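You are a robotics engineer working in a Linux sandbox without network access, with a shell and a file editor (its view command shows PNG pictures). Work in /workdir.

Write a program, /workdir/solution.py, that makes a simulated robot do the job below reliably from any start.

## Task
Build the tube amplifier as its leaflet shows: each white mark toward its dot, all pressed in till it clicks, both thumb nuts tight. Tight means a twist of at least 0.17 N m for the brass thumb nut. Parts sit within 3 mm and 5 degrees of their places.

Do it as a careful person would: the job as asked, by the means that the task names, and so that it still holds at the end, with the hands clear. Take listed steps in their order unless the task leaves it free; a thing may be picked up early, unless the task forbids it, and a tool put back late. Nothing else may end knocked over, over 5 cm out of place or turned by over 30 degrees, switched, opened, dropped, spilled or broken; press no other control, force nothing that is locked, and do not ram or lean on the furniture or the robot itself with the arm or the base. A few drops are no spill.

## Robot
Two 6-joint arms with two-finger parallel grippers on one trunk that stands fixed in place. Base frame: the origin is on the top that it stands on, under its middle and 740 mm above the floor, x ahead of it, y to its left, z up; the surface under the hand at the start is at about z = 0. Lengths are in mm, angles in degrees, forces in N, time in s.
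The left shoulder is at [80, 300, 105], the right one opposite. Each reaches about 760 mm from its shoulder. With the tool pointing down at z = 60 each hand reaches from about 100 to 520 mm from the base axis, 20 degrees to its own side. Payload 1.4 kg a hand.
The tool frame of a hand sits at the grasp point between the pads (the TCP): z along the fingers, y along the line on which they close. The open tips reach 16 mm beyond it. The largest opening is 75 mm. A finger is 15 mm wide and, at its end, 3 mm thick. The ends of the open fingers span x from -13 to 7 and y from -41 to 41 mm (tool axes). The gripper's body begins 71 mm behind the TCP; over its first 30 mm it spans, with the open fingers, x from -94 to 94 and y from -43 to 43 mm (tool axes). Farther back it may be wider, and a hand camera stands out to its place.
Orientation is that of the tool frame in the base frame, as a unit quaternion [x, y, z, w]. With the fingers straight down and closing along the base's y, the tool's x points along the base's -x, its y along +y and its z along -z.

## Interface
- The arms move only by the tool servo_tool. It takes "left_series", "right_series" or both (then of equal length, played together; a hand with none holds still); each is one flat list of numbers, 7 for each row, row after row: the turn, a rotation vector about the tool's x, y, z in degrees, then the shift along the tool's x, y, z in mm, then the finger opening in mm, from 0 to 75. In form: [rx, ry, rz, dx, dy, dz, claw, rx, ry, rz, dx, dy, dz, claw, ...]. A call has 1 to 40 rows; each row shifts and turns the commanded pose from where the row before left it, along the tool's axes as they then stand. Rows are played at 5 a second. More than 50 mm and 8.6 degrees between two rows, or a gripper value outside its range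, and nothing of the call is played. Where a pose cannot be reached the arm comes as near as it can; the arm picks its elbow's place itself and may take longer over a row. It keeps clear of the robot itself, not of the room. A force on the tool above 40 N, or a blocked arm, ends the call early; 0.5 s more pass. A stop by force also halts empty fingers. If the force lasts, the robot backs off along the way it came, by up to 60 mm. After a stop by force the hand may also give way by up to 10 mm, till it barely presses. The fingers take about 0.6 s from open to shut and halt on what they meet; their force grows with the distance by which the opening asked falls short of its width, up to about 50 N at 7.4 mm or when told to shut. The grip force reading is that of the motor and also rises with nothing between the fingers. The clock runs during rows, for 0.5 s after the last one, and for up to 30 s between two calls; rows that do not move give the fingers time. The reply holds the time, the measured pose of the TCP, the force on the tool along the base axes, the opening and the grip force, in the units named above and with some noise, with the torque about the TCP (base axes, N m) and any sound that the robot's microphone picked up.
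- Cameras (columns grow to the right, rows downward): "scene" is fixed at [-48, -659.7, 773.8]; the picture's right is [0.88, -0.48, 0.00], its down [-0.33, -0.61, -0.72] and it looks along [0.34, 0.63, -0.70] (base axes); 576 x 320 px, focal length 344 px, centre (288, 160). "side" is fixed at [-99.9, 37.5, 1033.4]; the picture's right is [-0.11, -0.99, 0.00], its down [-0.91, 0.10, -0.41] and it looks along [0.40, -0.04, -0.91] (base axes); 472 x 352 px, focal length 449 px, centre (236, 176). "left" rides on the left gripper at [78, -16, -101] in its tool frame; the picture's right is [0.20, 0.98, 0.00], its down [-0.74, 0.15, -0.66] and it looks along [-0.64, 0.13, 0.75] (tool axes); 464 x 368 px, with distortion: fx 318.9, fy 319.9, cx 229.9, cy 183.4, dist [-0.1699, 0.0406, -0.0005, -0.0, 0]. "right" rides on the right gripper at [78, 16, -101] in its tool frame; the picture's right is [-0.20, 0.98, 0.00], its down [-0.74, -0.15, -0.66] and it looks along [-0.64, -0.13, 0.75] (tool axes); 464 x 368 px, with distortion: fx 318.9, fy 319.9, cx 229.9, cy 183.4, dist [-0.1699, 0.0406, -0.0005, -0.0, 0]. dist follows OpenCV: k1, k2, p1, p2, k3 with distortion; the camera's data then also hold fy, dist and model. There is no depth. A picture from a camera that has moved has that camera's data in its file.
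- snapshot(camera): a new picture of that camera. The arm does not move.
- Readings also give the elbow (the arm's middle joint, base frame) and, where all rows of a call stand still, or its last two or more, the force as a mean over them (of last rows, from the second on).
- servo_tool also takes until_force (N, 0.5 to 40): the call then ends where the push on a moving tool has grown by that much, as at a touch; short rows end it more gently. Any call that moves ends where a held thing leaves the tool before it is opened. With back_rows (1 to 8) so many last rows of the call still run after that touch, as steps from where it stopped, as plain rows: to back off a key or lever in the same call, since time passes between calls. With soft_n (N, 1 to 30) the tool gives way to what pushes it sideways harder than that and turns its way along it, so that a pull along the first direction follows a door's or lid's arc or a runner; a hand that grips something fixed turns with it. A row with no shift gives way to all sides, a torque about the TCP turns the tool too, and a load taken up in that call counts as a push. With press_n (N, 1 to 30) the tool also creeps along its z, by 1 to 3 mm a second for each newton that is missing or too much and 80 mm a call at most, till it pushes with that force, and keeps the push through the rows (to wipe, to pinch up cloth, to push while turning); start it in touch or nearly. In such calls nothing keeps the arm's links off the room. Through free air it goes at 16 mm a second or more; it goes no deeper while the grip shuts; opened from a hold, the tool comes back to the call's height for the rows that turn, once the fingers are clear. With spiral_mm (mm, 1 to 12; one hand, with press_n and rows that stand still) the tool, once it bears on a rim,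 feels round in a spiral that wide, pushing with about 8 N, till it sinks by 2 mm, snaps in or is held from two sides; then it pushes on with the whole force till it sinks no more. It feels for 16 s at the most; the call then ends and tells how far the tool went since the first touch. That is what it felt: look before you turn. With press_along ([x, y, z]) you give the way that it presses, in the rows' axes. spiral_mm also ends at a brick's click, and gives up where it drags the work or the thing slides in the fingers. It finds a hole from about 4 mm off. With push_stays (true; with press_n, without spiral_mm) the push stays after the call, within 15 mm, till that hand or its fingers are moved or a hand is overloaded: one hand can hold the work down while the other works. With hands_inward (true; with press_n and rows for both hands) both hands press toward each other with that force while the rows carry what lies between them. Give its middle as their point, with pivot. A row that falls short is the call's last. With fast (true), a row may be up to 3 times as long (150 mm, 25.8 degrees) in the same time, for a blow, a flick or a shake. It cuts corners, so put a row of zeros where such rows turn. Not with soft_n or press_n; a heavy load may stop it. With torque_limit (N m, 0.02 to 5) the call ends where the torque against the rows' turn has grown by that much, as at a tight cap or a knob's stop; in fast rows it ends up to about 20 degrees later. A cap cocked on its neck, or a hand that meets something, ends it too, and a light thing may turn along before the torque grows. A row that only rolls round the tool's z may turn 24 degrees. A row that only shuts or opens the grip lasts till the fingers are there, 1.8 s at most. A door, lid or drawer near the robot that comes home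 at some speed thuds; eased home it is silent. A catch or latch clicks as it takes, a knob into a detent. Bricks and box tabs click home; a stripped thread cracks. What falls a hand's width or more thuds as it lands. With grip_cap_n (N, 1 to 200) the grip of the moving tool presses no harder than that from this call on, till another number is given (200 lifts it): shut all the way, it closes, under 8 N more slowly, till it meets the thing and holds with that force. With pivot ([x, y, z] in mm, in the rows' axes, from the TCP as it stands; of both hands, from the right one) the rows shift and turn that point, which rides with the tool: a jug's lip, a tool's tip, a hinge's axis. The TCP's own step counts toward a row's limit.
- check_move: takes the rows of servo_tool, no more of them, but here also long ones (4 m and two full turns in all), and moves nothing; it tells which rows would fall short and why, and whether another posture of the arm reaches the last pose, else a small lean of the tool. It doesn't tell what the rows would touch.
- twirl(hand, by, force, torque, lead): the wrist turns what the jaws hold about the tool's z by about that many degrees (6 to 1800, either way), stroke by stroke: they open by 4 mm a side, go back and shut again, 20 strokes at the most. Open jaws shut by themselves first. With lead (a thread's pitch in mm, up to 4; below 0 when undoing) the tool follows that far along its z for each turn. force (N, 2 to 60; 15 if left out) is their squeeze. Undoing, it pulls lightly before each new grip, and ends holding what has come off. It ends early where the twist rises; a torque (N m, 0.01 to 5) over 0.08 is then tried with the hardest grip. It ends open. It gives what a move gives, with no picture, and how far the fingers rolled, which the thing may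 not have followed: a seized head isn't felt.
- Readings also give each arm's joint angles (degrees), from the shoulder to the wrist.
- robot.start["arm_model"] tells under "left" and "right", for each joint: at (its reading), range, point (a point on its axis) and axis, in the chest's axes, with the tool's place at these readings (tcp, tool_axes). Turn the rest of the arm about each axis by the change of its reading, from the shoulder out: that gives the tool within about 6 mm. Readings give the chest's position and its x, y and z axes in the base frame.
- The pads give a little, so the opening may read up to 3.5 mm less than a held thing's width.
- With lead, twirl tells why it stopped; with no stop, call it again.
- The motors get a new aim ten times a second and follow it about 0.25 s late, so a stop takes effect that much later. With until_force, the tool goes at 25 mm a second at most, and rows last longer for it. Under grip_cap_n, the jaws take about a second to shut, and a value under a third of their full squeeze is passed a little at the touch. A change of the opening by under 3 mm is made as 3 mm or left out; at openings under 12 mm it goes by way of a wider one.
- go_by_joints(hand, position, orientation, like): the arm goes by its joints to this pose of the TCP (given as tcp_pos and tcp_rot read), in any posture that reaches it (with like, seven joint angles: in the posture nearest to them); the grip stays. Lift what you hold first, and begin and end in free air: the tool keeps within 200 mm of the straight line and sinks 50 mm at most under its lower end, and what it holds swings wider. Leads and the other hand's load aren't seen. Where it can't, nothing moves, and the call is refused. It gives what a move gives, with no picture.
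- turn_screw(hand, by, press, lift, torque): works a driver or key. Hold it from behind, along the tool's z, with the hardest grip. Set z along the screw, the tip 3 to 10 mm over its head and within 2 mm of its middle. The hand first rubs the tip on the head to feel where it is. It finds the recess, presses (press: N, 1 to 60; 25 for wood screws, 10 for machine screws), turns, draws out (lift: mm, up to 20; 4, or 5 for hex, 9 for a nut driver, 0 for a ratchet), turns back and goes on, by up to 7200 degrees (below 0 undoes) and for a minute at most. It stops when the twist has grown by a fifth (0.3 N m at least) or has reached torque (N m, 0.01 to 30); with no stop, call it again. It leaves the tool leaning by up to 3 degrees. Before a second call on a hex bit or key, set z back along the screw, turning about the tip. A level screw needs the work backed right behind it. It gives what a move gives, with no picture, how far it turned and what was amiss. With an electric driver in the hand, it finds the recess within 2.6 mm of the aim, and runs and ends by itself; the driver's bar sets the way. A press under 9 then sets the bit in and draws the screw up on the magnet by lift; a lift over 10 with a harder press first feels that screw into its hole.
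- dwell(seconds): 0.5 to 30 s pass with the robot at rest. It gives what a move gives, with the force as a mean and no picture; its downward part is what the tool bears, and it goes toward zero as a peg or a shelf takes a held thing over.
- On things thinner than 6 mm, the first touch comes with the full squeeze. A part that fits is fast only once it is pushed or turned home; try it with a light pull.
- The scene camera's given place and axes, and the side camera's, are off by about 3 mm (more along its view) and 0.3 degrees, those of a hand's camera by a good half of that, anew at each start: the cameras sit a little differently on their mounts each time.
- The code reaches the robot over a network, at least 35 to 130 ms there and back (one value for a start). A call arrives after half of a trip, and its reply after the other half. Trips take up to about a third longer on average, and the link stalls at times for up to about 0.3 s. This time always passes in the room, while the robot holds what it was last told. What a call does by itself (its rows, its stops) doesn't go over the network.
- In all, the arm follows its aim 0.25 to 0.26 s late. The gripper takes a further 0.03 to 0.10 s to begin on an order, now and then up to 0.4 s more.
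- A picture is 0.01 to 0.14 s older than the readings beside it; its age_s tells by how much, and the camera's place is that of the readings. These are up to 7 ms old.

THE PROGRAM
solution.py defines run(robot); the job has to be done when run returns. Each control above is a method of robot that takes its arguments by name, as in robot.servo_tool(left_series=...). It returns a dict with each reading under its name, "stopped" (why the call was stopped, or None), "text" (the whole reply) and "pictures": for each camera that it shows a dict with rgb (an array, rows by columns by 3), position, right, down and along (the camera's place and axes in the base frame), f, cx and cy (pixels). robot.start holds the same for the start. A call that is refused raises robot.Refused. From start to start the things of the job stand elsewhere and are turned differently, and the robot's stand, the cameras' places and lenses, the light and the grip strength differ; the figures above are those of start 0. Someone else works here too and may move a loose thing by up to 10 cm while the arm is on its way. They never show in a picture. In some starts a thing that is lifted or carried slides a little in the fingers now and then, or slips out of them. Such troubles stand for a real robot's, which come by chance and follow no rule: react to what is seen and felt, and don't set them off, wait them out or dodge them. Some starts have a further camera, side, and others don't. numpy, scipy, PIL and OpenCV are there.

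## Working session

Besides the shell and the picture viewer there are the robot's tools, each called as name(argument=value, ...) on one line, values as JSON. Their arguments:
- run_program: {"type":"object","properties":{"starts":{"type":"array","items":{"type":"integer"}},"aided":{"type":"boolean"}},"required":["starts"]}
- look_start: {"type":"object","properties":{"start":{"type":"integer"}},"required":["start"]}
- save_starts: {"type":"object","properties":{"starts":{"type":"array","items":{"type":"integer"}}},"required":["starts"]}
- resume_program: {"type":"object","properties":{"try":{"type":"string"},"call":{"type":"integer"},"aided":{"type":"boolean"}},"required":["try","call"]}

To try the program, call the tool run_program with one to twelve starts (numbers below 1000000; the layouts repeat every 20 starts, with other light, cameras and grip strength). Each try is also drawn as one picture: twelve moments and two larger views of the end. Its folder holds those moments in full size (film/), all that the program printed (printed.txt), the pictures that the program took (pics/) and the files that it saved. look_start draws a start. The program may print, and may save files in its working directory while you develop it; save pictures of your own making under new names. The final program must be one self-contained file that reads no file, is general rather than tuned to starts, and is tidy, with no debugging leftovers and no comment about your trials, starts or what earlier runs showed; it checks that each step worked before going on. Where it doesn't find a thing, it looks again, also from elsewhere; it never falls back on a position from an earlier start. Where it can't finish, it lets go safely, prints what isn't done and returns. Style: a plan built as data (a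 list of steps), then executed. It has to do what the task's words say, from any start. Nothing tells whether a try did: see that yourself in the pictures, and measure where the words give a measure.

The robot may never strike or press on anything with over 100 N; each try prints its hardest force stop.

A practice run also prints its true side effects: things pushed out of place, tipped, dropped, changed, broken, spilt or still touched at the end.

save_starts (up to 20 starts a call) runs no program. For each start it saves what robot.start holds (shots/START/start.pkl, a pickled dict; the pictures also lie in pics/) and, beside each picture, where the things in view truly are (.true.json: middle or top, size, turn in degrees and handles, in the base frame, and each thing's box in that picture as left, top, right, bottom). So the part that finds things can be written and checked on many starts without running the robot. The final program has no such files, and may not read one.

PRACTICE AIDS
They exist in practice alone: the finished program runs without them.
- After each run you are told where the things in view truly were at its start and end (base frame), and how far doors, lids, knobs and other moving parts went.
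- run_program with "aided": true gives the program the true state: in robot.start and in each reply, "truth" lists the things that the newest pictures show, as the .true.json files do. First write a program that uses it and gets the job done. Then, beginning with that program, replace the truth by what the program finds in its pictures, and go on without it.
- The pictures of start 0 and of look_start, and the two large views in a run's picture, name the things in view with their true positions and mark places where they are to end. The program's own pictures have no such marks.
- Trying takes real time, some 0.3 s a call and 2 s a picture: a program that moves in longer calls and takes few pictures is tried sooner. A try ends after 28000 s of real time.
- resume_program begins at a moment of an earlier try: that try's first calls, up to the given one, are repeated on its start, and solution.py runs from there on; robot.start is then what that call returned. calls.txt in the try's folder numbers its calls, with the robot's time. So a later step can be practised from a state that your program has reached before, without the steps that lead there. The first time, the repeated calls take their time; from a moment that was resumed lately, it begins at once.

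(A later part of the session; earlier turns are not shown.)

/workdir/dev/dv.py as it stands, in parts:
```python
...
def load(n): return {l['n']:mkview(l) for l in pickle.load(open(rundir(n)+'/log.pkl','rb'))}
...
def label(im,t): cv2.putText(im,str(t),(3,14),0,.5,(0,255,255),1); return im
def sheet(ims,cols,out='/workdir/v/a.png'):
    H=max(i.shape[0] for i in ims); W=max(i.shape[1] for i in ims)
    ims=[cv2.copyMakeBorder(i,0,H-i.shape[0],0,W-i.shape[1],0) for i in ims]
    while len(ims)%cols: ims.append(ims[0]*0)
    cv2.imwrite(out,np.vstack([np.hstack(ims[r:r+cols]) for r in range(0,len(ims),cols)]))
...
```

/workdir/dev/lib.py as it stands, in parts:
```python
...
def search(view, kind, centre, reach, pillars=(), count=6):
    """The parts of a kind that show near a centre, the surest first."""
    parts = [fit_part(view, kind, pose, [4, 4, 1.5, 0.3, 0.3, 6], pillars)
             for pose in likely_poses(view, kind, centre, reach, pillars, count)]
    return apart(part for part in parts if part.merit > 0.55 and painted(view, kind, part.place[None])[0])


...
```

```bash
cd /workdir && for d in runs/039_start* runs/032_start*; do echo -n "$(basename $d): "; grep -A14 "^\[[0-9]*\] \(left \|right \)\?transformer" $d/out.txt | grep "held" | awk '{printf "%s ", $0}' | sed 's/\[[0-9]*\] *held//g; s/\[ */[/g; s/  */ /g' | cut -c1-230; echo; done; grep -h "transformer" shots/0/pics/000_side.true.json | head -0; python3 - <<'E'
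import re,glob
for d in sorted(glob.glob('/workdir/runs/039_start*')):
    L=[l for l in open(d+'/io.txt') if re.search(r' g 4[3-7]\.\d',l)]
    fz=[float(re.search(r'F \[([^\]]*)\]',l).group(1).split(',')[2]) for l in L[:6]]; gf=[float(re.search(r' g [\d.]+ ([\d.]+)',l).group(1)) for l in L[:6]]
    print(d[-9:],fz,gf[:3])
E
```

```text
039_start22:  79 1.0 [-0.3 0.3 1.2 -0.5 0.1 -0.3] 81 0.83 [0.1 -0.3 -0.4 -0.3 -0.1 0.3] 84 0.86 [0.2 -0.3 -0.4 -0.3 -0.1 0.3] 116 0.98 [0.5 -1.4 1. 0.4 0.5 -0.2] 118 0.89 [0.6 -1. 0.3 0.2 0.2 -0.5] 121 0.89 [0.5 -1. -0.4 0.3 -0.4 -0.6] 

039_start23:  75 0.99 [-0.1 0.8 0.8 -0.3 0.3 -0.5] 77 0.92 [0.3 0.3 0.2 0. 0.4 0.2] 80 0.95 [0.2 0.3 0.2 0. 0.4 0.1] 112 0.99 [0.4 -0.9 0.9 0.4 0.7 -0.1] 114 0.9 [0.6 -0.7 -1.5 0.6 -0.5 -0.1] 117 0.95 [0.4 -0.6 0.3 0.2 0.4 -0.4] 

039_start29:  77 0.98 [-0.1 -0.6 0.6 -0.2 0.1 -0.4] 79 0.91 [0.2 -1.1 0. 0.1 0.3 0.3] 83 0.9 [0.2 -1.2 0.1 0.2 0.4 0.4] 113 0.92 [0. 0. 0. 0. 0. 0.] 115 0.97 [0.4 0.4 0.2 -0.3 0.5 -0.3] 118 0.92 [0.5 0.3 0.2 -0.3 0.5 -0.2] 

039_start33:  79 1.0 [0.1 0.1 1.1 -0.5 -0.3 -0.1] 81 0.86 [0.4 -0.2 0.6 -0.2 -0.2 0.2] 86 0.9 [0.1 -0.3 0.8 -0.1 -0.2 0.3] 117 0.99 [-0. -1.3 0.9 0.6 0.5 0.2] 119 0.89 [0.2 -0.8 0. 0.3 0.1 -0.4] 121 0.93 [0.2 -0.8 0.1 0.3 0.2 -0.4] 

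039_start35:  78 0.99 [-0.6 0. 0.9 -0.6 -0.2 -0.4] 80 0.87 [-0.1 -0.4 0.3 -0.4 -0. 0.3] 84 0.85 [-0.2 -0.5 0.3 -0.2 0. 0.4] 114 0.98 [0.1 -0.8 1.2 0.2 0.5 0.2] 116 0.92 [0. 0. 0. 0. 0. 0.] 119 0.93 [-0.1 0.1 0.5 -0.1 0.1 -0.1] 

039_start36:  78 0.99 [0.2 0.3 0.9 -0.4 -0.1 -0.4] 80 0.89 [0.7 -0.2 0.2 -0.1 0.2 0.2] 84 0.94 [0.6 -0.2 0.2 -0.1 0.2 0.2] 117 0.97 [0.6 -1.1 1. 0.1 0.7 -0.1] 119 0.99 [0.7 -0.6 -1.1 0.1 -0.4 -0.8] 122 0.94 [0.7 -0.6 0.3 -0.2 0.3 -0.9] 

039_start37:  79 1.0 [0.6 -0.1 0.9 -0. -0.3 0.1] 81 0.88 [0.7 -0.3 0.6 0.2 -0.2 0.2] 85 0.88 [0.8 -0.2 0.4 -0. -0.3 0.1] 114 0.99 [0.1 -1.2 1.3 0.3 0.5 0.3] 116 0.88 [0.5 -0.6 0.3 -0. 0.2 -0.5] 120 0.9 [0.3 -0.5 0.4 -0.1 0.1 -0.6] 

039_start38:  78 0.95 [-0.2 0.7 0.7 -0.7 -0.3 -0.1] 80 0.86 [0.2 0.3 0. -0.4 0. 0.4] 84 0.92 [0.2 0.3 -0.1 -0.5 0. 0.5] 113 0.97 [0.4 -0.9 0.6 0.3 0.5 0.4] 115 0.93 [0.5 -0.3 -0.2 -0.1 0.2 -0.4] 119 0.9 [0.6 -0.4 -0.3 -0. 0.2 -0.2] 

039_start39:  77 1.0 [-0.1 0.2 0.6 -0.6 -0. -0.5] 79 0.89 [0.2 -0.5 0.1 -0.1 0.3 0.4] 83 0.9 [0.2 -0.4 0.2 -0.1 0.2 0.3] 118 0.98 [0.3 -0.2 1. 0.1 0.5 0.6] 120 0.9 [0.5 0.4 0.1 -0.3 0.2 -0.3] 123 0.93 [0.6 0.4 -0. -0.3 0.2 -0.4] 

039_start7010:  78 0.98 [0.2 0.3 -0.5 -0.3 -0.2 0.1] 80 0.86 [0.5 -0.2 -0.5 0.1 0.1 0.7] 84 0.97 [0.3 -0.1 0.1 0.1 0.3 0.6] 134 0.97 [0.2 -0.7 1.2 0.1 0.7 0.1] 136 0.89 [0.2 -0.2 0.6 -0.2 0.3 -0.7] 139 0.94 [0.1 -0.1 0.7 -0.3 0.3 -0.8] 

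039_start8011:  77 0.95 [0. 0. 0. 0. 0. 0.] 79 0.96 [0.4 -0.6 0.1 0.5 0.3 0.8] 85 0.94 [0.2 -0.4 -0.1 0.3 0.1 0.5] 129 0.98 [0.3 -0.9 0.6 0.5 0.6 0.1] [130] TROUBLE fit the right transformer stopped in row 8 (right hand): the held thing left the

039_start9012:  78 0.96 [0. 0. 0. 0. 0. 0.] 82 0.99 [-0.1 -0.1 -0.1 0. -0.2 0.1] 116 0.99 [0.1 -0.2 1. -0.1 0. -0.1] [117] TROUBLE fit the left transformer stopped in row 5 (left hand): the held thing left the tool; the commanded pose is now the

032_start0:  77 1.0 [0.3 0.7 0.9 -0.6 0.1 -0.3] [78] TROUBLE left transformer stopped in row 4 (left hand): the held thing left the tool; the commanded pose is now the measured one 97 0.99 [0.3 0.4 0.9 -0.5 0.2 -0.2] 99 0.86 [0.4 0.1 0.6 -0.3

032_start1:  79 0.99 [0.1 0.1 0.6 -0.2 0.1 -0.3] 81 0.95 [0.5 -0.4 -0. 0.1 0.2 0.3] 85 0.95 [0.5 -0.4 0.2 0.2 0.3 0.3] 119 0.94 [0.4 -1.1 0.9 0.5 0.6 -0.1] 121 0.88 [0.5 -0.8 -0.6 0.4 -0.2 -0.5] 124 0.92 [0.6 -0.7 -1.1 0.4 -0.4 -0.5] 

032_start3:  77 0.99 [-0.1 0.1 0.8 0.3 -0. -0.3] 79 0.88 [0.1 -0. 0.4 0.4 0.1 -0.1] 83 0.9 [0.2 -0.3 0.3 0.6 0.1 0.2] 115 0.95 [0.4 -0.8 0.9 0.4 0.4 0.3] 117 0.91 [0.4 -0.2 0. 0.1 0. -0.6] 120 0.95 [0.5 -0.2 0.1 0.1 0.1 -0.5] 

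032_start4:  77 0.99 [-0.4 0. 0.4 -0.4 -0.4 -0.3] 79 0.91 [0. -0.5 -0. 0. 0. 0.5] 83 0.98 [-0. -0.6 0.3 0.2 0.2 0.6] 115 0.97 [-0. -1. 1.2 0.5 0.5 0.3] 117 0.9 [0.1 -0.3 0.4 0.1 0.2 -0.5] 120 0.94 [0.1 -0.2 0.4 0. 0.2 -0.7] 

032_start5:  79 0.99 [0.3 1.1 1.4 -0.7 0.1 -0.4] 81 0.82 [0.6 0.7 0.7 -0.4 0.2 0.1] 84 0.9 [0.7 0.4 0.7 -0.2 0.2 0.5] 118 0.98 [0.5 -1.5 0.6 0.6 0.7 -0.2] 120 0.94 [0.7 -1.2 -1. 0.6 -0. -0.4] 125 0.94 [0.6 -1.1 0. 0.3 0.5 -0.6] 

032_start6:  77 0.99 [0. 0.6 0.8 -0.8 -0.2 -0.4] 79 0.91 [0.3 -0.1 0.2 -0.3 -0.1 0.5] 83 0.93 [0.3 -0. 0.3 -0.3 0. 0.4] 118 0.95 [0.3 -1.1 1.2 0.3 0.6 0.6] 120 0.95 [0.6 -0.6 -0.8 0.1 -0.3 -0. ] 123 0.93 [0.6 -0.6 0.3 -0.1 0.3 -0.1] 

032_start7:  77 0.99 [0.1 0.5 0.2 -0.7 0.1 -0.5] 79 0.84 [0.3 -0. 0.3 -0.2 0.5 0.3] 84 0.9 [0.4 0.4 -0.3 -0.6 0.2 -0.3] 119 0.93 [0.1 -0.9 1.4 0.4 0.7 0.3] 121 0.86 [0.5 -0.3 0.6 0.1 0.4 -0.4] 124 0.94 [0.2 -0.3 0.7 0. 0.2 -0.5] 

032_start8:  77 0.99 [0.2 0.9 1.1 -0.4 0.2 -0.4] 79 0.83 [0.5 0.4 0.5 -0. 0.4 0.1] 82 0.86 [0.5 0.3 0.5 0. 0.4 0.3] 117 0.98 [0.4 -1.1 1.1 0.4 0.6 0.2] 119 0.91 [0.7 -0.4 0.3 -0. 0.4 -0.5] 123 0.84 [0.8 -0.4 -1.3 0.2 -0.3 -0.6] 

9_start22 [2.3, -4.4, -1.8, 0.1, 0.2, -3.6] [51.7, 52.2, 52.2]
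9_start23 [1.4, -5.0, -2.4, -2.1, -1.7, 0.7] [60.0, 60.5, 60.0]
9_start29 [1.0, -5.0, -2.7, -1.3, -2.2, -5.6] [50.3, 49.8, 50.0]
9_start33 [3.5, -4.9, -3.9, 0.5, -0.4, -4.6] [51.5, 52.3, 52.1]
9_start35 [2.5, -4.4, -3.2, -0.6, 0.1, -4.6] [50.0, 49.9, 50.0]
9_start36 [0.2, -7.0, -3.5, -2.5, -2.0, -1.3] [50.7, 51.1, 50.6]
9_start37 [0.5, -5.5, -3.7, -1.5, -2.1, -1.9] [58.2, 57.6, 58.3]
9_start38 [0.8, -4.3, -5.5, -6.0, -2.5, -4.9] [53.0, 53.2, 52.9]
9_start39 [0.7, -4.4, -4.8, -5.4, -6.7, -3.7] [51.8, 51.8, 52.6]
start7010 [0.0, -3.4, -2.6, -2.3, -2.7, -2.6] [58.1, 57.7, 58.0]
start8011 [0.9, -4.7, -1.4, 0.7, -2.8, -3.1] [58.5, 58.6, 59.2]
start9012 [0.0, -3.3, -7.5, -3.1, -2.1, -2.9] [57.7, 56.6, 57.4]
```

```bash
cd /workdir; awk -F'[][]' '$2>=812 && $2<=846' runs/039_start9012/out.txt | cut -c1-150; echo; awk -F'[][]' '$2>=78 && $2<=107' runs/039_start9012/out.txt | cut -c1-130 | tail -18; echo; awk -F'[][]' '$2>=186 && $2<=200' runs/039_start33/out.txt | cut -c1-150; grep "thumb nut" runs/039_start29/out.txt | sed -n 2,12p | grep -v "TROUBLE\|state"; grep -A25 "RESULT right knob" runs/039_start7010/out.txt | grep -v down | cut -c1-150
```

```text
[812]   down 15.7 [-0.   0.1 16.7  0.1  0.1  0. ] [0.2 0.2 1.1]
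[813]   down 13.2 [-0.2 -0.2 14.6  0.1  0.1  0. ] [ 0.2 -0.7  0.6]
[814]   down 10.7 [-0.3 -0.5 11.4  0.1 -0.  -0.3] [ 1.6 -2.8  1.8]
[815]   down 8.2 [-0.1 -0.2 11.   0.  -0.1 -0.2] [ 0.6  0.2 -0.1]
[816]   down 5.7 [ 0.4  0.3  6.7  0.   0.1 -0.2] [ 0.5 -1.8  1.9]
[817]   down 3.2 [-0.6 -0.1  2.5 -0.1  0.  -0. ] [ 0.6 -1.1  0.4]
[818]   down 0.7 [-0.7 -0.4  1.3 -0.1  0.  -0. ] [ 0.9 -0.6  1.2]
[819]   down -1.8 [-0.4  0.2  1.2 -0.2  0.1 -0. ] [ 0.3 -0.2  2.1]
[821]   press 6 [-1.4 -0.3  1.  -0.   0.1 -0. ] [-0.2 -1.   6.4] []
[822]   press 10 [-1.   0.4  0.6  0.1  0.3  0.2] [-1.2  0.   9.3] []
[823] TROUBLE fit the left shield FORCED shield
[823] == state trouble
[826]   pulled 7.6 [-1.2  0.9 -0.6]
[829]   held 829 0.83 [ 1.3  0.3 -0.3 -0.   0.7  0. ]
[834]   down 7.1 [ 1.8 -0.5  9.4  0.3 -0.3 -0. ] [-0.4 -0.5  0.2]
[835]   down 4.6 [ 0.8  0.2  7.4 -0.  -0.1  0.2] [-0.1 -0.3  0.7]
[836]   down 2.1 [ 0.   0.5  5.4  0.  -0.   0.4] [0.3 0.1 0.5]
[837]   down -0.4 [ 0.4  0.2  4.9  0.1 -0.  -0.1] [0.5 0.5 3.5]
[840] == state fit the left shield
[840] shield left 9.8 yaw 11 1 lean 26 [258.5 266.3  10.3]
[842]   seen 842 0.82
[844] TROUBLE fit the left shield the shield is not where it was
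[844] == state trouble

[78] TROUBLE fit the left transformer the left hand finds no free way
[78] == state trouble
[82]   held 82 0.99 [-0.1 -0.1 -0.1  0.  -0.2  0.1]
[87]   down 18.9 [ 1.  -0.7 21.  -0.  -0.  -0. ] [ 1.9 -0.1 -2.9]
[88]   down 16.4 [-0.8 -0.3 18.7 -0.   0.1 -0. ] [ 0.6  0.2 -3.6]
[89]   down 13.9 [-0.5  0.4 15.7 -0.  -0.   0.1] [ 2.8 -1.  -2.3]
[90]   down 11.4 [-0.3 -1.3 14.2 -0.  -0.1 -0. ] [ 7.2  1.3 -2.4]
[91]   down 8.9 [-0.7 -0.2 11.6 -0.1 -0.   0.1] [-3.5 -1.6 -5.4]
[92]   down 6.4 [ 0.5  0.5 10.7  0.  -0.2  0.1] [-0.2  0.2 -3.3]
[98]   down 19.8 [ 0.9  0.6 21.   0.2 -0.1 -0.2] [ 2.   0.4 -3.5]
[99]   down 17.3 [ 0.3  1.  19.   0.2  0.   0.1] [ 1.2  0.5 -2.3]
[100]   down 14.8 [-0.2 -0.7 17.1 -0.   0.1 -0. ] [ 5.1  0.7 -2.1]
[101]   down 12.3 [-0.   1.  15.5  0.2  0.   0.1] [ 1.3  0.8 -2.5]
[102]   down 9.8 [ 0.3  0.2 13.4  0.1  0.   0. ] [-0.3 -0.4 -3.3]
[103]   down 7.3 [-0.8  0.2  9.7 -0.2 -0.2  0.1] [ 6.5 -0.4 -2.1]
[104]   down 4.8 [-1.   0.4  8.8 -0.1 -0.  -0. ] [ 0.  -0.5 -4.1]
[107] == state fit the left transformer
[107] transformer left 12.4 yaw 18 1 lean 14 [413.4 344.4  25.4]

[188]   held 188 0.9 [-0.8  0.3  0.7 -0.7 -0.7 -0.4]
[188] == state picked
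[190]   held 190 0.88 [-0.6 -0.  -0.  -0.3 -0.8 -0. ]
[190]   chassis 190 None
[194]   held 194 0.86 [-0.5  0.  -0.2 -0.4 -0.8 -0.1]
[194]   chassis 194 None
[198] TROUBLE fit the left capacitor the chassis is not where it was
[198] == state trouble
[670] thumb nut right 26.2 yaw 2 -28 lean 28 [ 261.6 -244.9    9.2]
[673] thumb nut right 26.2 yaw 2 -28 lean 28 [ 261.6 -244.9    9.2]
[675] thumb nut right 26.2 yaw 2 -28 lean 28 [ 261.6 -244.9    9.2]
[677] thumb nut right 26.2 yaw 2 -28 lean 28 [ 261.6 -244.9    9.2]
[854] RESULT right knob []
[857]   chassis 857 (54, 0.92, array([ 0.5, -0.2, -1.1, -0.4, -0.1, -0.1]))
[857]   home 857 0.7 [-0.3  0.7  2.1  0.1 -0.6  0. ]
[857] NOTE push home right knob 2.1478247997441926
[859]   chassis 859 (43, 0.81, array([ 1.4, -0.7, -1.1, -0.1,  0.3,  0.1]))
[874]   press 6 [ 1.4  0.8  3.8  0.4 -0.7 -0.1] [-0.2  0.1  5.6] []
[875]   press 10 [ 1.5  0.9  3.2  0.5 -0.8 -0.1] [-2.7  0.   9.7] []
[876]   press 14 [ 2.   0.4  2.2  0.4 -1.  -0.2] [-3.7 -0.9 10.7] []
[877]   press 18 [ 2.  -0.1  1.3  0.  -1.1 -0.4] [-3.9  0.  15.7] []
[878]   press 22 [ 1.9 -0.5 -1.7 -0.1 -1.1 -0.3] [-3.  -0.6 17.5] []
[879]   press 26 [ 2.2 -1.2 -3.5 -0.2 -1.3 -0.2] [-6.  -1.  19.7] []
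[880]   press 30 [ 1.6 -2.1 -5.1 -0.5 -1.4 -0.4] [-7.3 -0.5 24.6] []
[881]   press 34 [ 1.7 -2.2 -5.5 -0.5 -1.4 -0.5] [-6.8 -0.6 29. ] []
[882]   press 38 [ 1.6 -2.3 -6.4 -0.7 -1.6 -0.6] [-8.1 -2.  31.7] []
[886]   chassis 886 (40, 0.87, array([ 0.6,  0.4, -1.2, -0.2,  0.2,  0.3]))
[886]   home 886 0.85 [-1.2  0.   2.1 -0.2 -0.6 -2.2]
[886] NOTE push home right knob 2.072581301335127
[888]   chassis 888 (44, 0.83, array([ 0.8, -0.2, -0.9, -0.1,  0.3,  0.2]))
```

```bash
cd /workdir && ./p <<'E'
V=load((39,9012)); ns=[n for n in V if 822<=n<=856]; print(ns)
W=load((39,8011)); ms=[n for n in W if 130<=n<=142]; print(ms)
U=load((39,33)); us=[n for n in U if 190<=n<=198]
sheet([label(big(V[n],.9),n) for n in ns[:4]]+[label(big(W[n],.9),n) for n in ms[1:4]]+[label(big(U[us[-1]],.9),us[-1])],4)
E
```

```text
[825, 829, 842, 844, 846, 850, 852, 854, 856]
[132, 136, 138, 140, 142]
```

View /workdir/v/a.png

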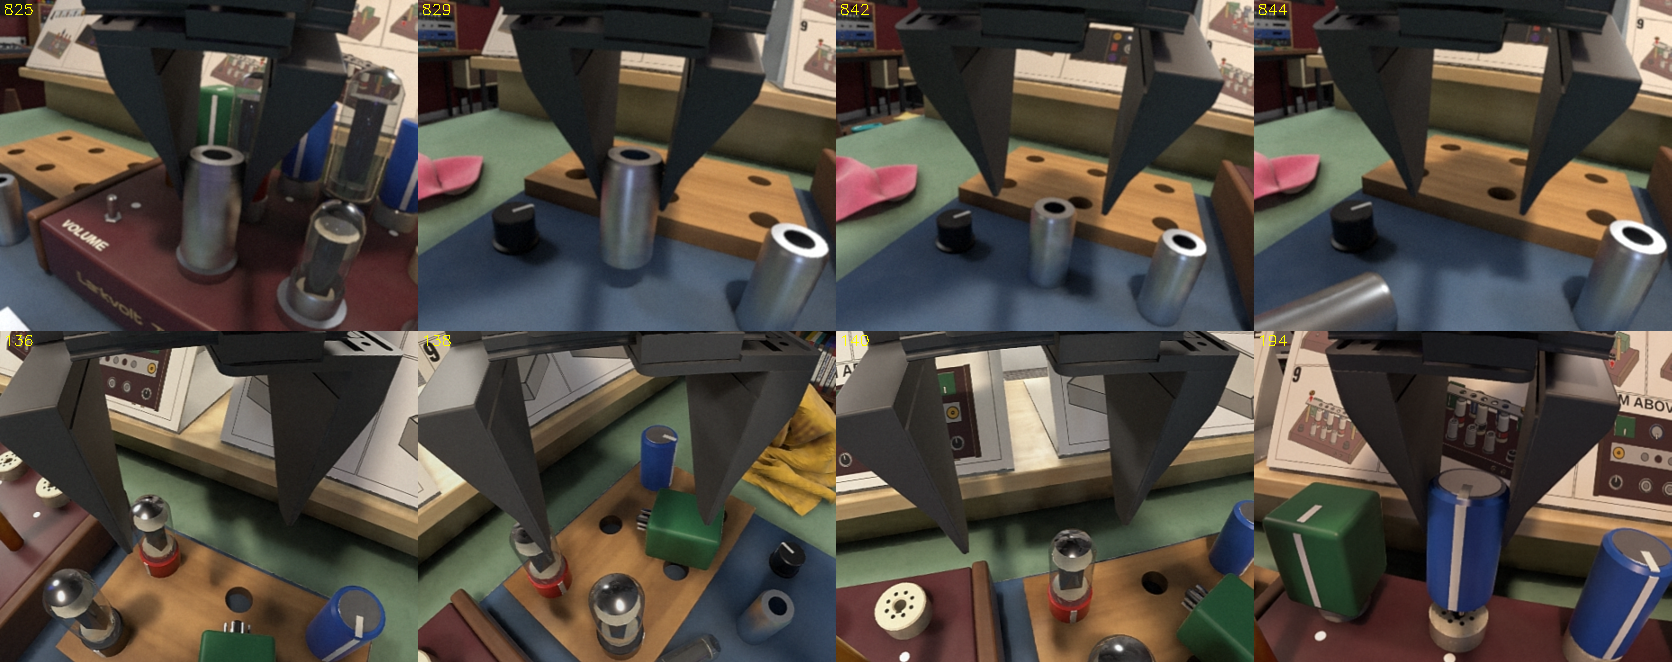

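```bash
cd /workdir; wc -l src/*.py; cat build.sh
```

```text
   125 src/a_base.py
   261 src/b_arm.py
   247 src/c_view.py
   110 src/d_chassis.py
   145 src/e_parts.py
   147 src/e_search.py
    91 src/f_space.py
   239 src/g_bench.py
   425 src/h_hands.py
   212 src/i_guard.py
   183 src/j_nuts.py
    67 src/z_run.py
  2252 total
#!/bin/bash
# build.sh [files after src/[a-y]*.py]; "final" = no hooks
cd /workdir
if [ "$1" = final ]; then cat src/[a-z]_*.py > solution.py; else cat src/[a-y]_*.py "${@:-src/z_run.py}" dev/hooks.py > solution.py; fi
cat src/[a-y]_*.py > dev/lib.py; python3 -m py_compile solution.py
```

```bash
cd /workdir; cat src/a_base.py src/b_arm.py
```

```text
"""Builds the tube amplifier of the leaflet with two soft arms and their hand cameras.

The arms' readings are off by degrees, so each arm is first calibrated on the chassis, whose
shape is known. Every part is found by its outline, and steered into its place by a picture
that shows the part and the chassis together. Lengths are in mm, angles in degrees.
"""
import functools
import itertools
from dataclasses import dataclass, replace
from typing import Callable

import cv2
import numpy as np
from scipy.sparse.csgraph import dijkstra
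from scipy.spatial.transform import Rotation

UP = np.array([0.0, 0.0, 1.0])
HANDS = ("left", "right")


class Trouble(Exception):
    """A step did not go as it should."""


class Stopped(Trouble):
    """A move ended early."""


# ---------------------------------------------------------------- geometry

def turn(vector):
    """The rotation matrix of a rotation vector."""
    return cv2.Rodrigues(np.radians(np.asarray(vector, float)))[0]


def angles(rotation):
    """The rotation vector of a rotation matrix."""
    skew = (rotation - rotation.T)[[2, 0, 1], [1, 2, 0]] / 2
    sine, cosine = np.linalg.norm(skew), (np.trace(rotation) - 1) / 2
    if cosine < -0.9:
        return Rotation.from_matrix(rotation).as_rotvec(degrees=True)
    return np.degrees(skew * (np.arctan2(sine, cosine) / sine if sine > 1e-9 else 1.0))


def frame(place=(0, 0, 0), rotation=np.eye(3)):
    pose = np.eye(4)
    pose[:3, :3], pose[:3, 3] = rotation, place
    return pose


def upright(place, yaw=0.0):
    return frame(place, turn(UP * yaw))


def tool_pose(place, yaw, lean):
    """Fingers down, closing level, and leaning away from the camera's side by lean."""
    return frame(place, turn(UP * yaw) @ turn([0, -lean, 0]) @ np.diag([-1.0, 1.0, -1.0]))


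def inverse(pose):
    return frame(-pose[:3, 3] @ pose[:3, :3], pose[:3, :3].T)


def carry(pose, points):
    return np.asarray(points, float) @ pose[:3, :3].T + pose[:3, 3]


def shifted(pose, shift):
    return frame(pose[:3, 3] + shift, pose[:3, :3])


def nudged(pose, step):
    """The pose shifted by step[:3] and turned about its own origin by step[3:]."""
    return frame(pose[:3, 3] + step[:3], turn(step[3:]) @ pose[:3, :3])


def gap(start, end):
    """The step that nudges start into end."""
    return np.r_[end[:3, 3] - start[:3, 3], angles(end[:3, :3] @ start[:3, :3].T)]


def between(start, end, shift, swing):
    """Poses from start (left out) to end, at most shift and swing apart."""
    step = gap(start, end)
    count = int(max(np.linalg.norm(step[:3]) / shift, np.linalg.norm(step[3:]) / swing)) + 1
    return [nudged(start, step * (i + 1) / count) for i in range(count)]


def unit(vector):
    return vector / np.linalg.norm(vector)


def wrap(angle):
    return (angle + 180.0) % 360.0 - 180.0


def bearing(vector):
    return float(np.degrees(np.arctan2(vector[1], vector[0])))


def yaw_of(pose):
    """The heading of an upright thing or of a hand whose fingers close level."""
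    return wrap(bearing(pose[:3, 1]) - 90.0)


def lean_of(pose):
    return float(np.degrees(np.arctan2(-pose[2, 0], -pose[2, 2])))


def tilt_of(pose):
    return float(np.degrees(np.arccos(np.clip(pose[2, 2], -1, 1))))


def minimise(misses, values, rounds=4, outlier=3.0):
    """Gauss-Newton on misses that are scaled to their deviations; large ones count less."""
    values = np.array(values, float)
    for done in range(rounds):
        miss = misses(values)
        slopes = np.array([misses(values + step) - miss for step in np.eye(len(values)) * 0.01]).T
        slopes *= 100.0
        weights = outlier / np.maximum(np.abs(miss), outlier) if done else np.ones(len(miss))
        values -= np.linalg.lstsq(slopes * np.sqrt(weights)[:, None], miss * np.sqrt(weights))[0]
    return values


# ---------------------------------------------------------------- the arms

class Chain:
    """The kinematics of one arm, with a model of how its readings err."""

    # Joint offsets, sag of the three pitch joints, shift and turn of the base and of the camera.
    SPREAD = np.repeat([0.7, 3.0, 0.7, 3.0, 0.7, 1.8, 0.2], 3)
    # The joints' springs in N m per radian.
    STIFFNESS = np.array([85.0, 85.0, 85.0, 11.0, 11.0, 11.0])
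    # Points in the left hand's tool frame, and how far they have to stay from its own upper arm.
    BUMPERS = np.array([(77, -20, -129, 80), (78, 0, -101, 80), (0, 0, 0, 80), (-40, 0, -65, 129)])

    def __init__(self, model, chest):
        self.used = [i for i, axis in enumerate(model["axis"]) if any(axis)]
        self.home = np.array(model["at"])[self.used]
        self.limits = np.array(model["range"])[self.used]
        self.points = carry(chest, np.array(model["point"])[self.used])
        axes = np.array(model["axis"])[self.used] @ chest[:3, :3].T
        self.axes = axes / np.linalg.norm(axes, axis=1, keepdims=True)
        tool_axes = Rotation.from_matrix(np.array(model["tool_axes"]).T).as_matrix()
        self.tool = chest @ frame(model["tcp"], tool_axes)
        self.home_jacobian = self.forward(self.home)[1]
        self.side = np.sign(self.points[0, 1])
        self.errors = np.zeros(len(self.SPREAD))
        self.berth = 0.0
        self.guess = self.home

    def forward(self, joints):
        """The tool's pose, its Jacobian and the joints' places."""
        rotation, shift, points, axes = np.eye(3), np.zeros(3), [], []
        for point, axis, angle in zip(self.points, self.axes, joints - self.home):
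            points.append(rotation @ point + shift)
            axes.append(rotation @ axis)
            rotation = rotation @ turn(axis * angle)
            shift = points[-1] - rotation @ point
        pose = frame(shift, rotation) @ self.tool
        axes, points = np.array(axes), np.array(points)
        return pose, np.vstack([np.radians(np.cross(axes, pose[:3, 3] - points)).T, axes.T]), points

    def solve(self, pose):
        """Joint angles for a pose, whatever their limits, or None."""
        for start in (self.guess, self.home):
            joints = start.copy()
            for _ in range(25):
                reached, jacobian, _ = self.forward(joints)
                miss = gap(reached, pose)
                if np.abs(miss).max() < 0.02:
                    if self.margin(joints) > 0:
                        self.guess = joints
                    return joints
                step = np.linalg.solve(jacobian.T @ jacobian + 1e-3 * np.eye(6), jacobian.T @ miss)
                joints = joints + step * min(1.0, 20.0 / np.abs(step).max())
        return None

    def margin(self, joints):
        return min((joints - self.limits[:, 0]).min(), (self.limits[:, 1] - joints).min())

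    def offsets(self, jacobian, errors):
        offsets = errors[:6].copy()
        offsets[1:4] += errors[6:9] * (self.home_jacobian - jacobian)[2, 1:4] / np.radians(300.0)
        return offsets

    def footing(self, errors):
        """The base's displacement, given that the TCP is read about right at the start."""
        drift = self.home_jacobian[:3] @ errors[:6]
        return nudged(frame(self.tool[:3, 3]), errors[9:15]) @ frame(-self.tool[:3, 3] - drift)

    def correction(self, joints, errors=None):
        """The transform that takes a read pose to the true one."""
        errors = self.errors if errors is None else errors
        read, jacobian, _ = self.forward(joints)
        true = self.forward(joints + self.offsets(jacobian, errors))[0]
        return self.footing(errors) @ true @ inverse(read)

    def mount(self, nominal, errors=None):
        """The camera's pose in the tool's frame."""
        return nudged(nominal, (self.errors if errors is None else errors)[15:])

    def joints_for(self, pose):
        """What the joints read when the tool truly is at this pose, or None."""
        joints = self.solve(inverse(self.footing(self.errors)) @ pose)
        if joints is None:
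            return None
        return joints - self.offsets(self.forward(joints)[1], self.errors)

    def leeway(self, joints):
        """How far read joint angles are from their limits, and the true ones from their stops."""
        true = joints + self.offsets(self.forward(joints)[1], self.errors)
        return min(self.margin(joints), self.margin(true) + 1.5)

    def reaches(self, pose, margin=2.5):
        """Whether the joints allow the pose, and the hand stays off its own upper arm."""
        joints = self.joints_for(pose)
        if joints is None or self.leeway(joints) < margin:
            return False
        read, _, (_, shoulder, elbow, *_) = self.forward(joints)
        upper_arm = np.vstack([np.linspace(shoulder - 100 * UP, shoulder, 4),
                               np.linspace(shoulder, elbow, 10)])
        hand = carry(read, self.BUMPERS[:, :3] * [1, self.side, 1])
        room = np.linalg.norm(upper_arm[:, None] - hand, axis=2) - self.BUMPERS[:, 3]
        return room.min() > self.berth

    def wound(self, joints, lever, force):
        """How far a force, at a lever from the TCP, winds the joints' springs."""
        jacobian = self.forward(joints + self.errors[:6])[1]
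        torque = np.degrees(jacobian[:3]).T @ force + jacobian[3:].T @ np.cross(lever, force)
        return np.degrees(torque / 1000 / self.STIFFNESS)

    def loaded(self, aim, lever, force):
        """The aim that makes the hand, resting at aim, push with just this force."""
        joints = self.solve(aim)
        if joints is None:
            raise Trouble("a pose is out of reach")
        wound = self.forward(joints + self.wound(joints, lever, force))[0]
        return wound @ inverse(self.forward(joints)[0]) @ aim


class Link:
    """The robot, its newest reply and what it has heard."""

    def __init__(self, robot):
        self.robot, self.reply, self.sounds = robot, robot.start, []

    def call(self, control, **arguments):
        reply = getattr(self.robot, control)(**arguments)
        self.sounds += [line for line in reply["text"].splitlines() if line.startswith("heard")]
        return reply

    def play(self, aims, rest=0, **options):
        """Sends the commanded poses of one or both arms as rows, which count in tenths."""
        count = max(map(len, aims.values())) + rest
        for first in range(0, count, 40):
            series = {}
            for arm, poses in aims.items():
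                rows = series[arm.name + "_series"] = []
                for index in range(first, min(first + 40, count)):
                    step = inverse(arm.aim) @ poses[index] if index < len(poses) else np.eye(4)
                    row = np.round([*angles(step[:3, :3]), *step[:3, 3], arm.claw], 1)
                    arm.aim = arm.aim @ frame(row[3:6], turn(row[:3]))
                    rows += row.tolist()
            try:
                self.reply = self.call("servo_tool", **series, **options)
                short = [line for line in self.reply["text"].splitlines() if "out of reach" in line]
                stopped = self.reply["stopped"] or " ".join(short)
            except self.robot.Refused as refusal:
                stopped = str(refusal)
            if stopped:
                for arm in aims:
                    arm.aim = arm.reading
                    if "robot's body" in stopped:
                        arm.chain.berth = min(16.0, arm.chain.berth + 8.0)
                raise Stopped(stopped)

    def heard(self, sound):
        return any(sound in line for line in self.sounds)


class Arm:
    """Moves one hand through true poses."""

    OPEN = 75.0

    def __init__(self, link, name):
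        self.link, self.name, start = link, name, link.robot.start
        chest = frame(start["chest position"], np.array(start["chest axes"]).T)
        self.chain = Chain(start["arm_model"][name], chest)
        self.base, self.side = self.chain.points[0], self.chain.side
        self.rest = np.array([260.0, self.base[1], 210.0])
        self.aim = self.reading
        self.claw = self.OPEN
        # The camera's given place is off by a shift that stays the same in the base frame.
        camera = picture_pose(start["pictures"][name])
        self.lens = frame((78, -16 * self.side, -101), (inverse(self.reading) @ camera)[:3, :3])
        self.misplaced = (camera - self.reading @ self.lens)[:3, 3]
        # The part in the hand, its pose there as last seen, and as it was taken.
        self.part = self.hold = self.taken = None
        # Where along the tool's y the camera sees the fingers meet.
        self.middle = 0.0

    def read(self, quantity):
        return np.array(self.link.reply["%s_%s" % (self.name, quantity)], float)

    @property
    def reading(self):
        return frame(self.read("tcp_pos"), Rotation.from_quat(self.read("tcp_rot")).as_matrix())

    @property
    def joints(self):
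        return self.read("joint angles")[self.chain.used]

    @property
    def pose(self):
        return self.chain.correction(self.joints) @ self.reading

    @property
    def opening(self):
        return float(self.read("opening"))

    @property
    def parked(self):
        return np.linalg.norm(self.pose[:3, 3] - self.rest) < 30

    @property
    def lag(self):
        """How far the hand is from where it is told to be."""
        return float(np.linalg.norm(gap(self.reading, self.aim)[:3]))

    def as_read(self, pose):
        joints = self.chain.joints_for(pose)
        if joints is None:
            raise Trouble("a pose is out of the %s arm's reach" % self.name)
        return inverse(self.chain.correction(joints)) @ pose

    def play(self, aims, rest=0, **options):
        self.link.play({self: aims}, rest, **options)

    def move(self, *poses, step=20.0, swing=6.0, rest=0):
        """Goes through true poses in straight lines."""
        aims = [self.aim]
        for pose in poses:
            aims += between(aims[-1], self.as_read(pose), step, swing)
        self.play(aims[1:], rest)

    def nudge(self, change, step=20.0, rest=0):
        """Shifts and turns the commanded pose."""
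        change = np.r_[change, np.zeros(6 - len(change))]
        self.play(between(self.aim, nudged(self.aim, change), step, 6.0), rest)

    def settle(self, pose, within=0.8, tries=5):
        """Works against the joints' friction till the hand is at the pose."""
        for _ in range(tries):
            miss = gap(self.pose, pose)
            there = np.linalg.norm(miss[:3]) < within and np.linalg.norm(miss[3:]) < 0.8
            if there or self.lag > 18:
                break
            self.nudge(miss * [0.8, 0.8, 0.6, 0.6, 0.6, 0.6])

    def gives(self):
        """Whether what the hand holds follows a light pull upward."""
        low = self.pose[2, 3]
        self.nudge(UP * (self.reading[2, 3] + 9 - self.aim[2, 3]), step=4)
        say('  pulled', round(self.pose[2, 3] - low, 1), self.read('contact_force'))
        return self.pose[2, 3] - low > 2.5

    def fingers(self, opening, rest=2, **options):
        self.claw = float(np.clip(opening, 0.0, self.OPEN))
        self.play([], rest, **options)

    def look(self):
        """A picture of the hand's camera, placed by the calibrated readings."""
        view = View(self.link.call("snapshot", camera=self.name)["pictures"][self.name])
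        view.hand, view.joints, view.opening = self.name, self.joints, self.opening
        view.reading = shifted(view.pose, -self.misplaced) @ inverse(self.lens)
        self.place(view)
        return view

    def place(self, view, errors=None):
        view.mount = self.chain.mount(self.lens, errors)
        view.pose = self.chain.correction(view.joints, errors) @ view.reading @ view.mount
```

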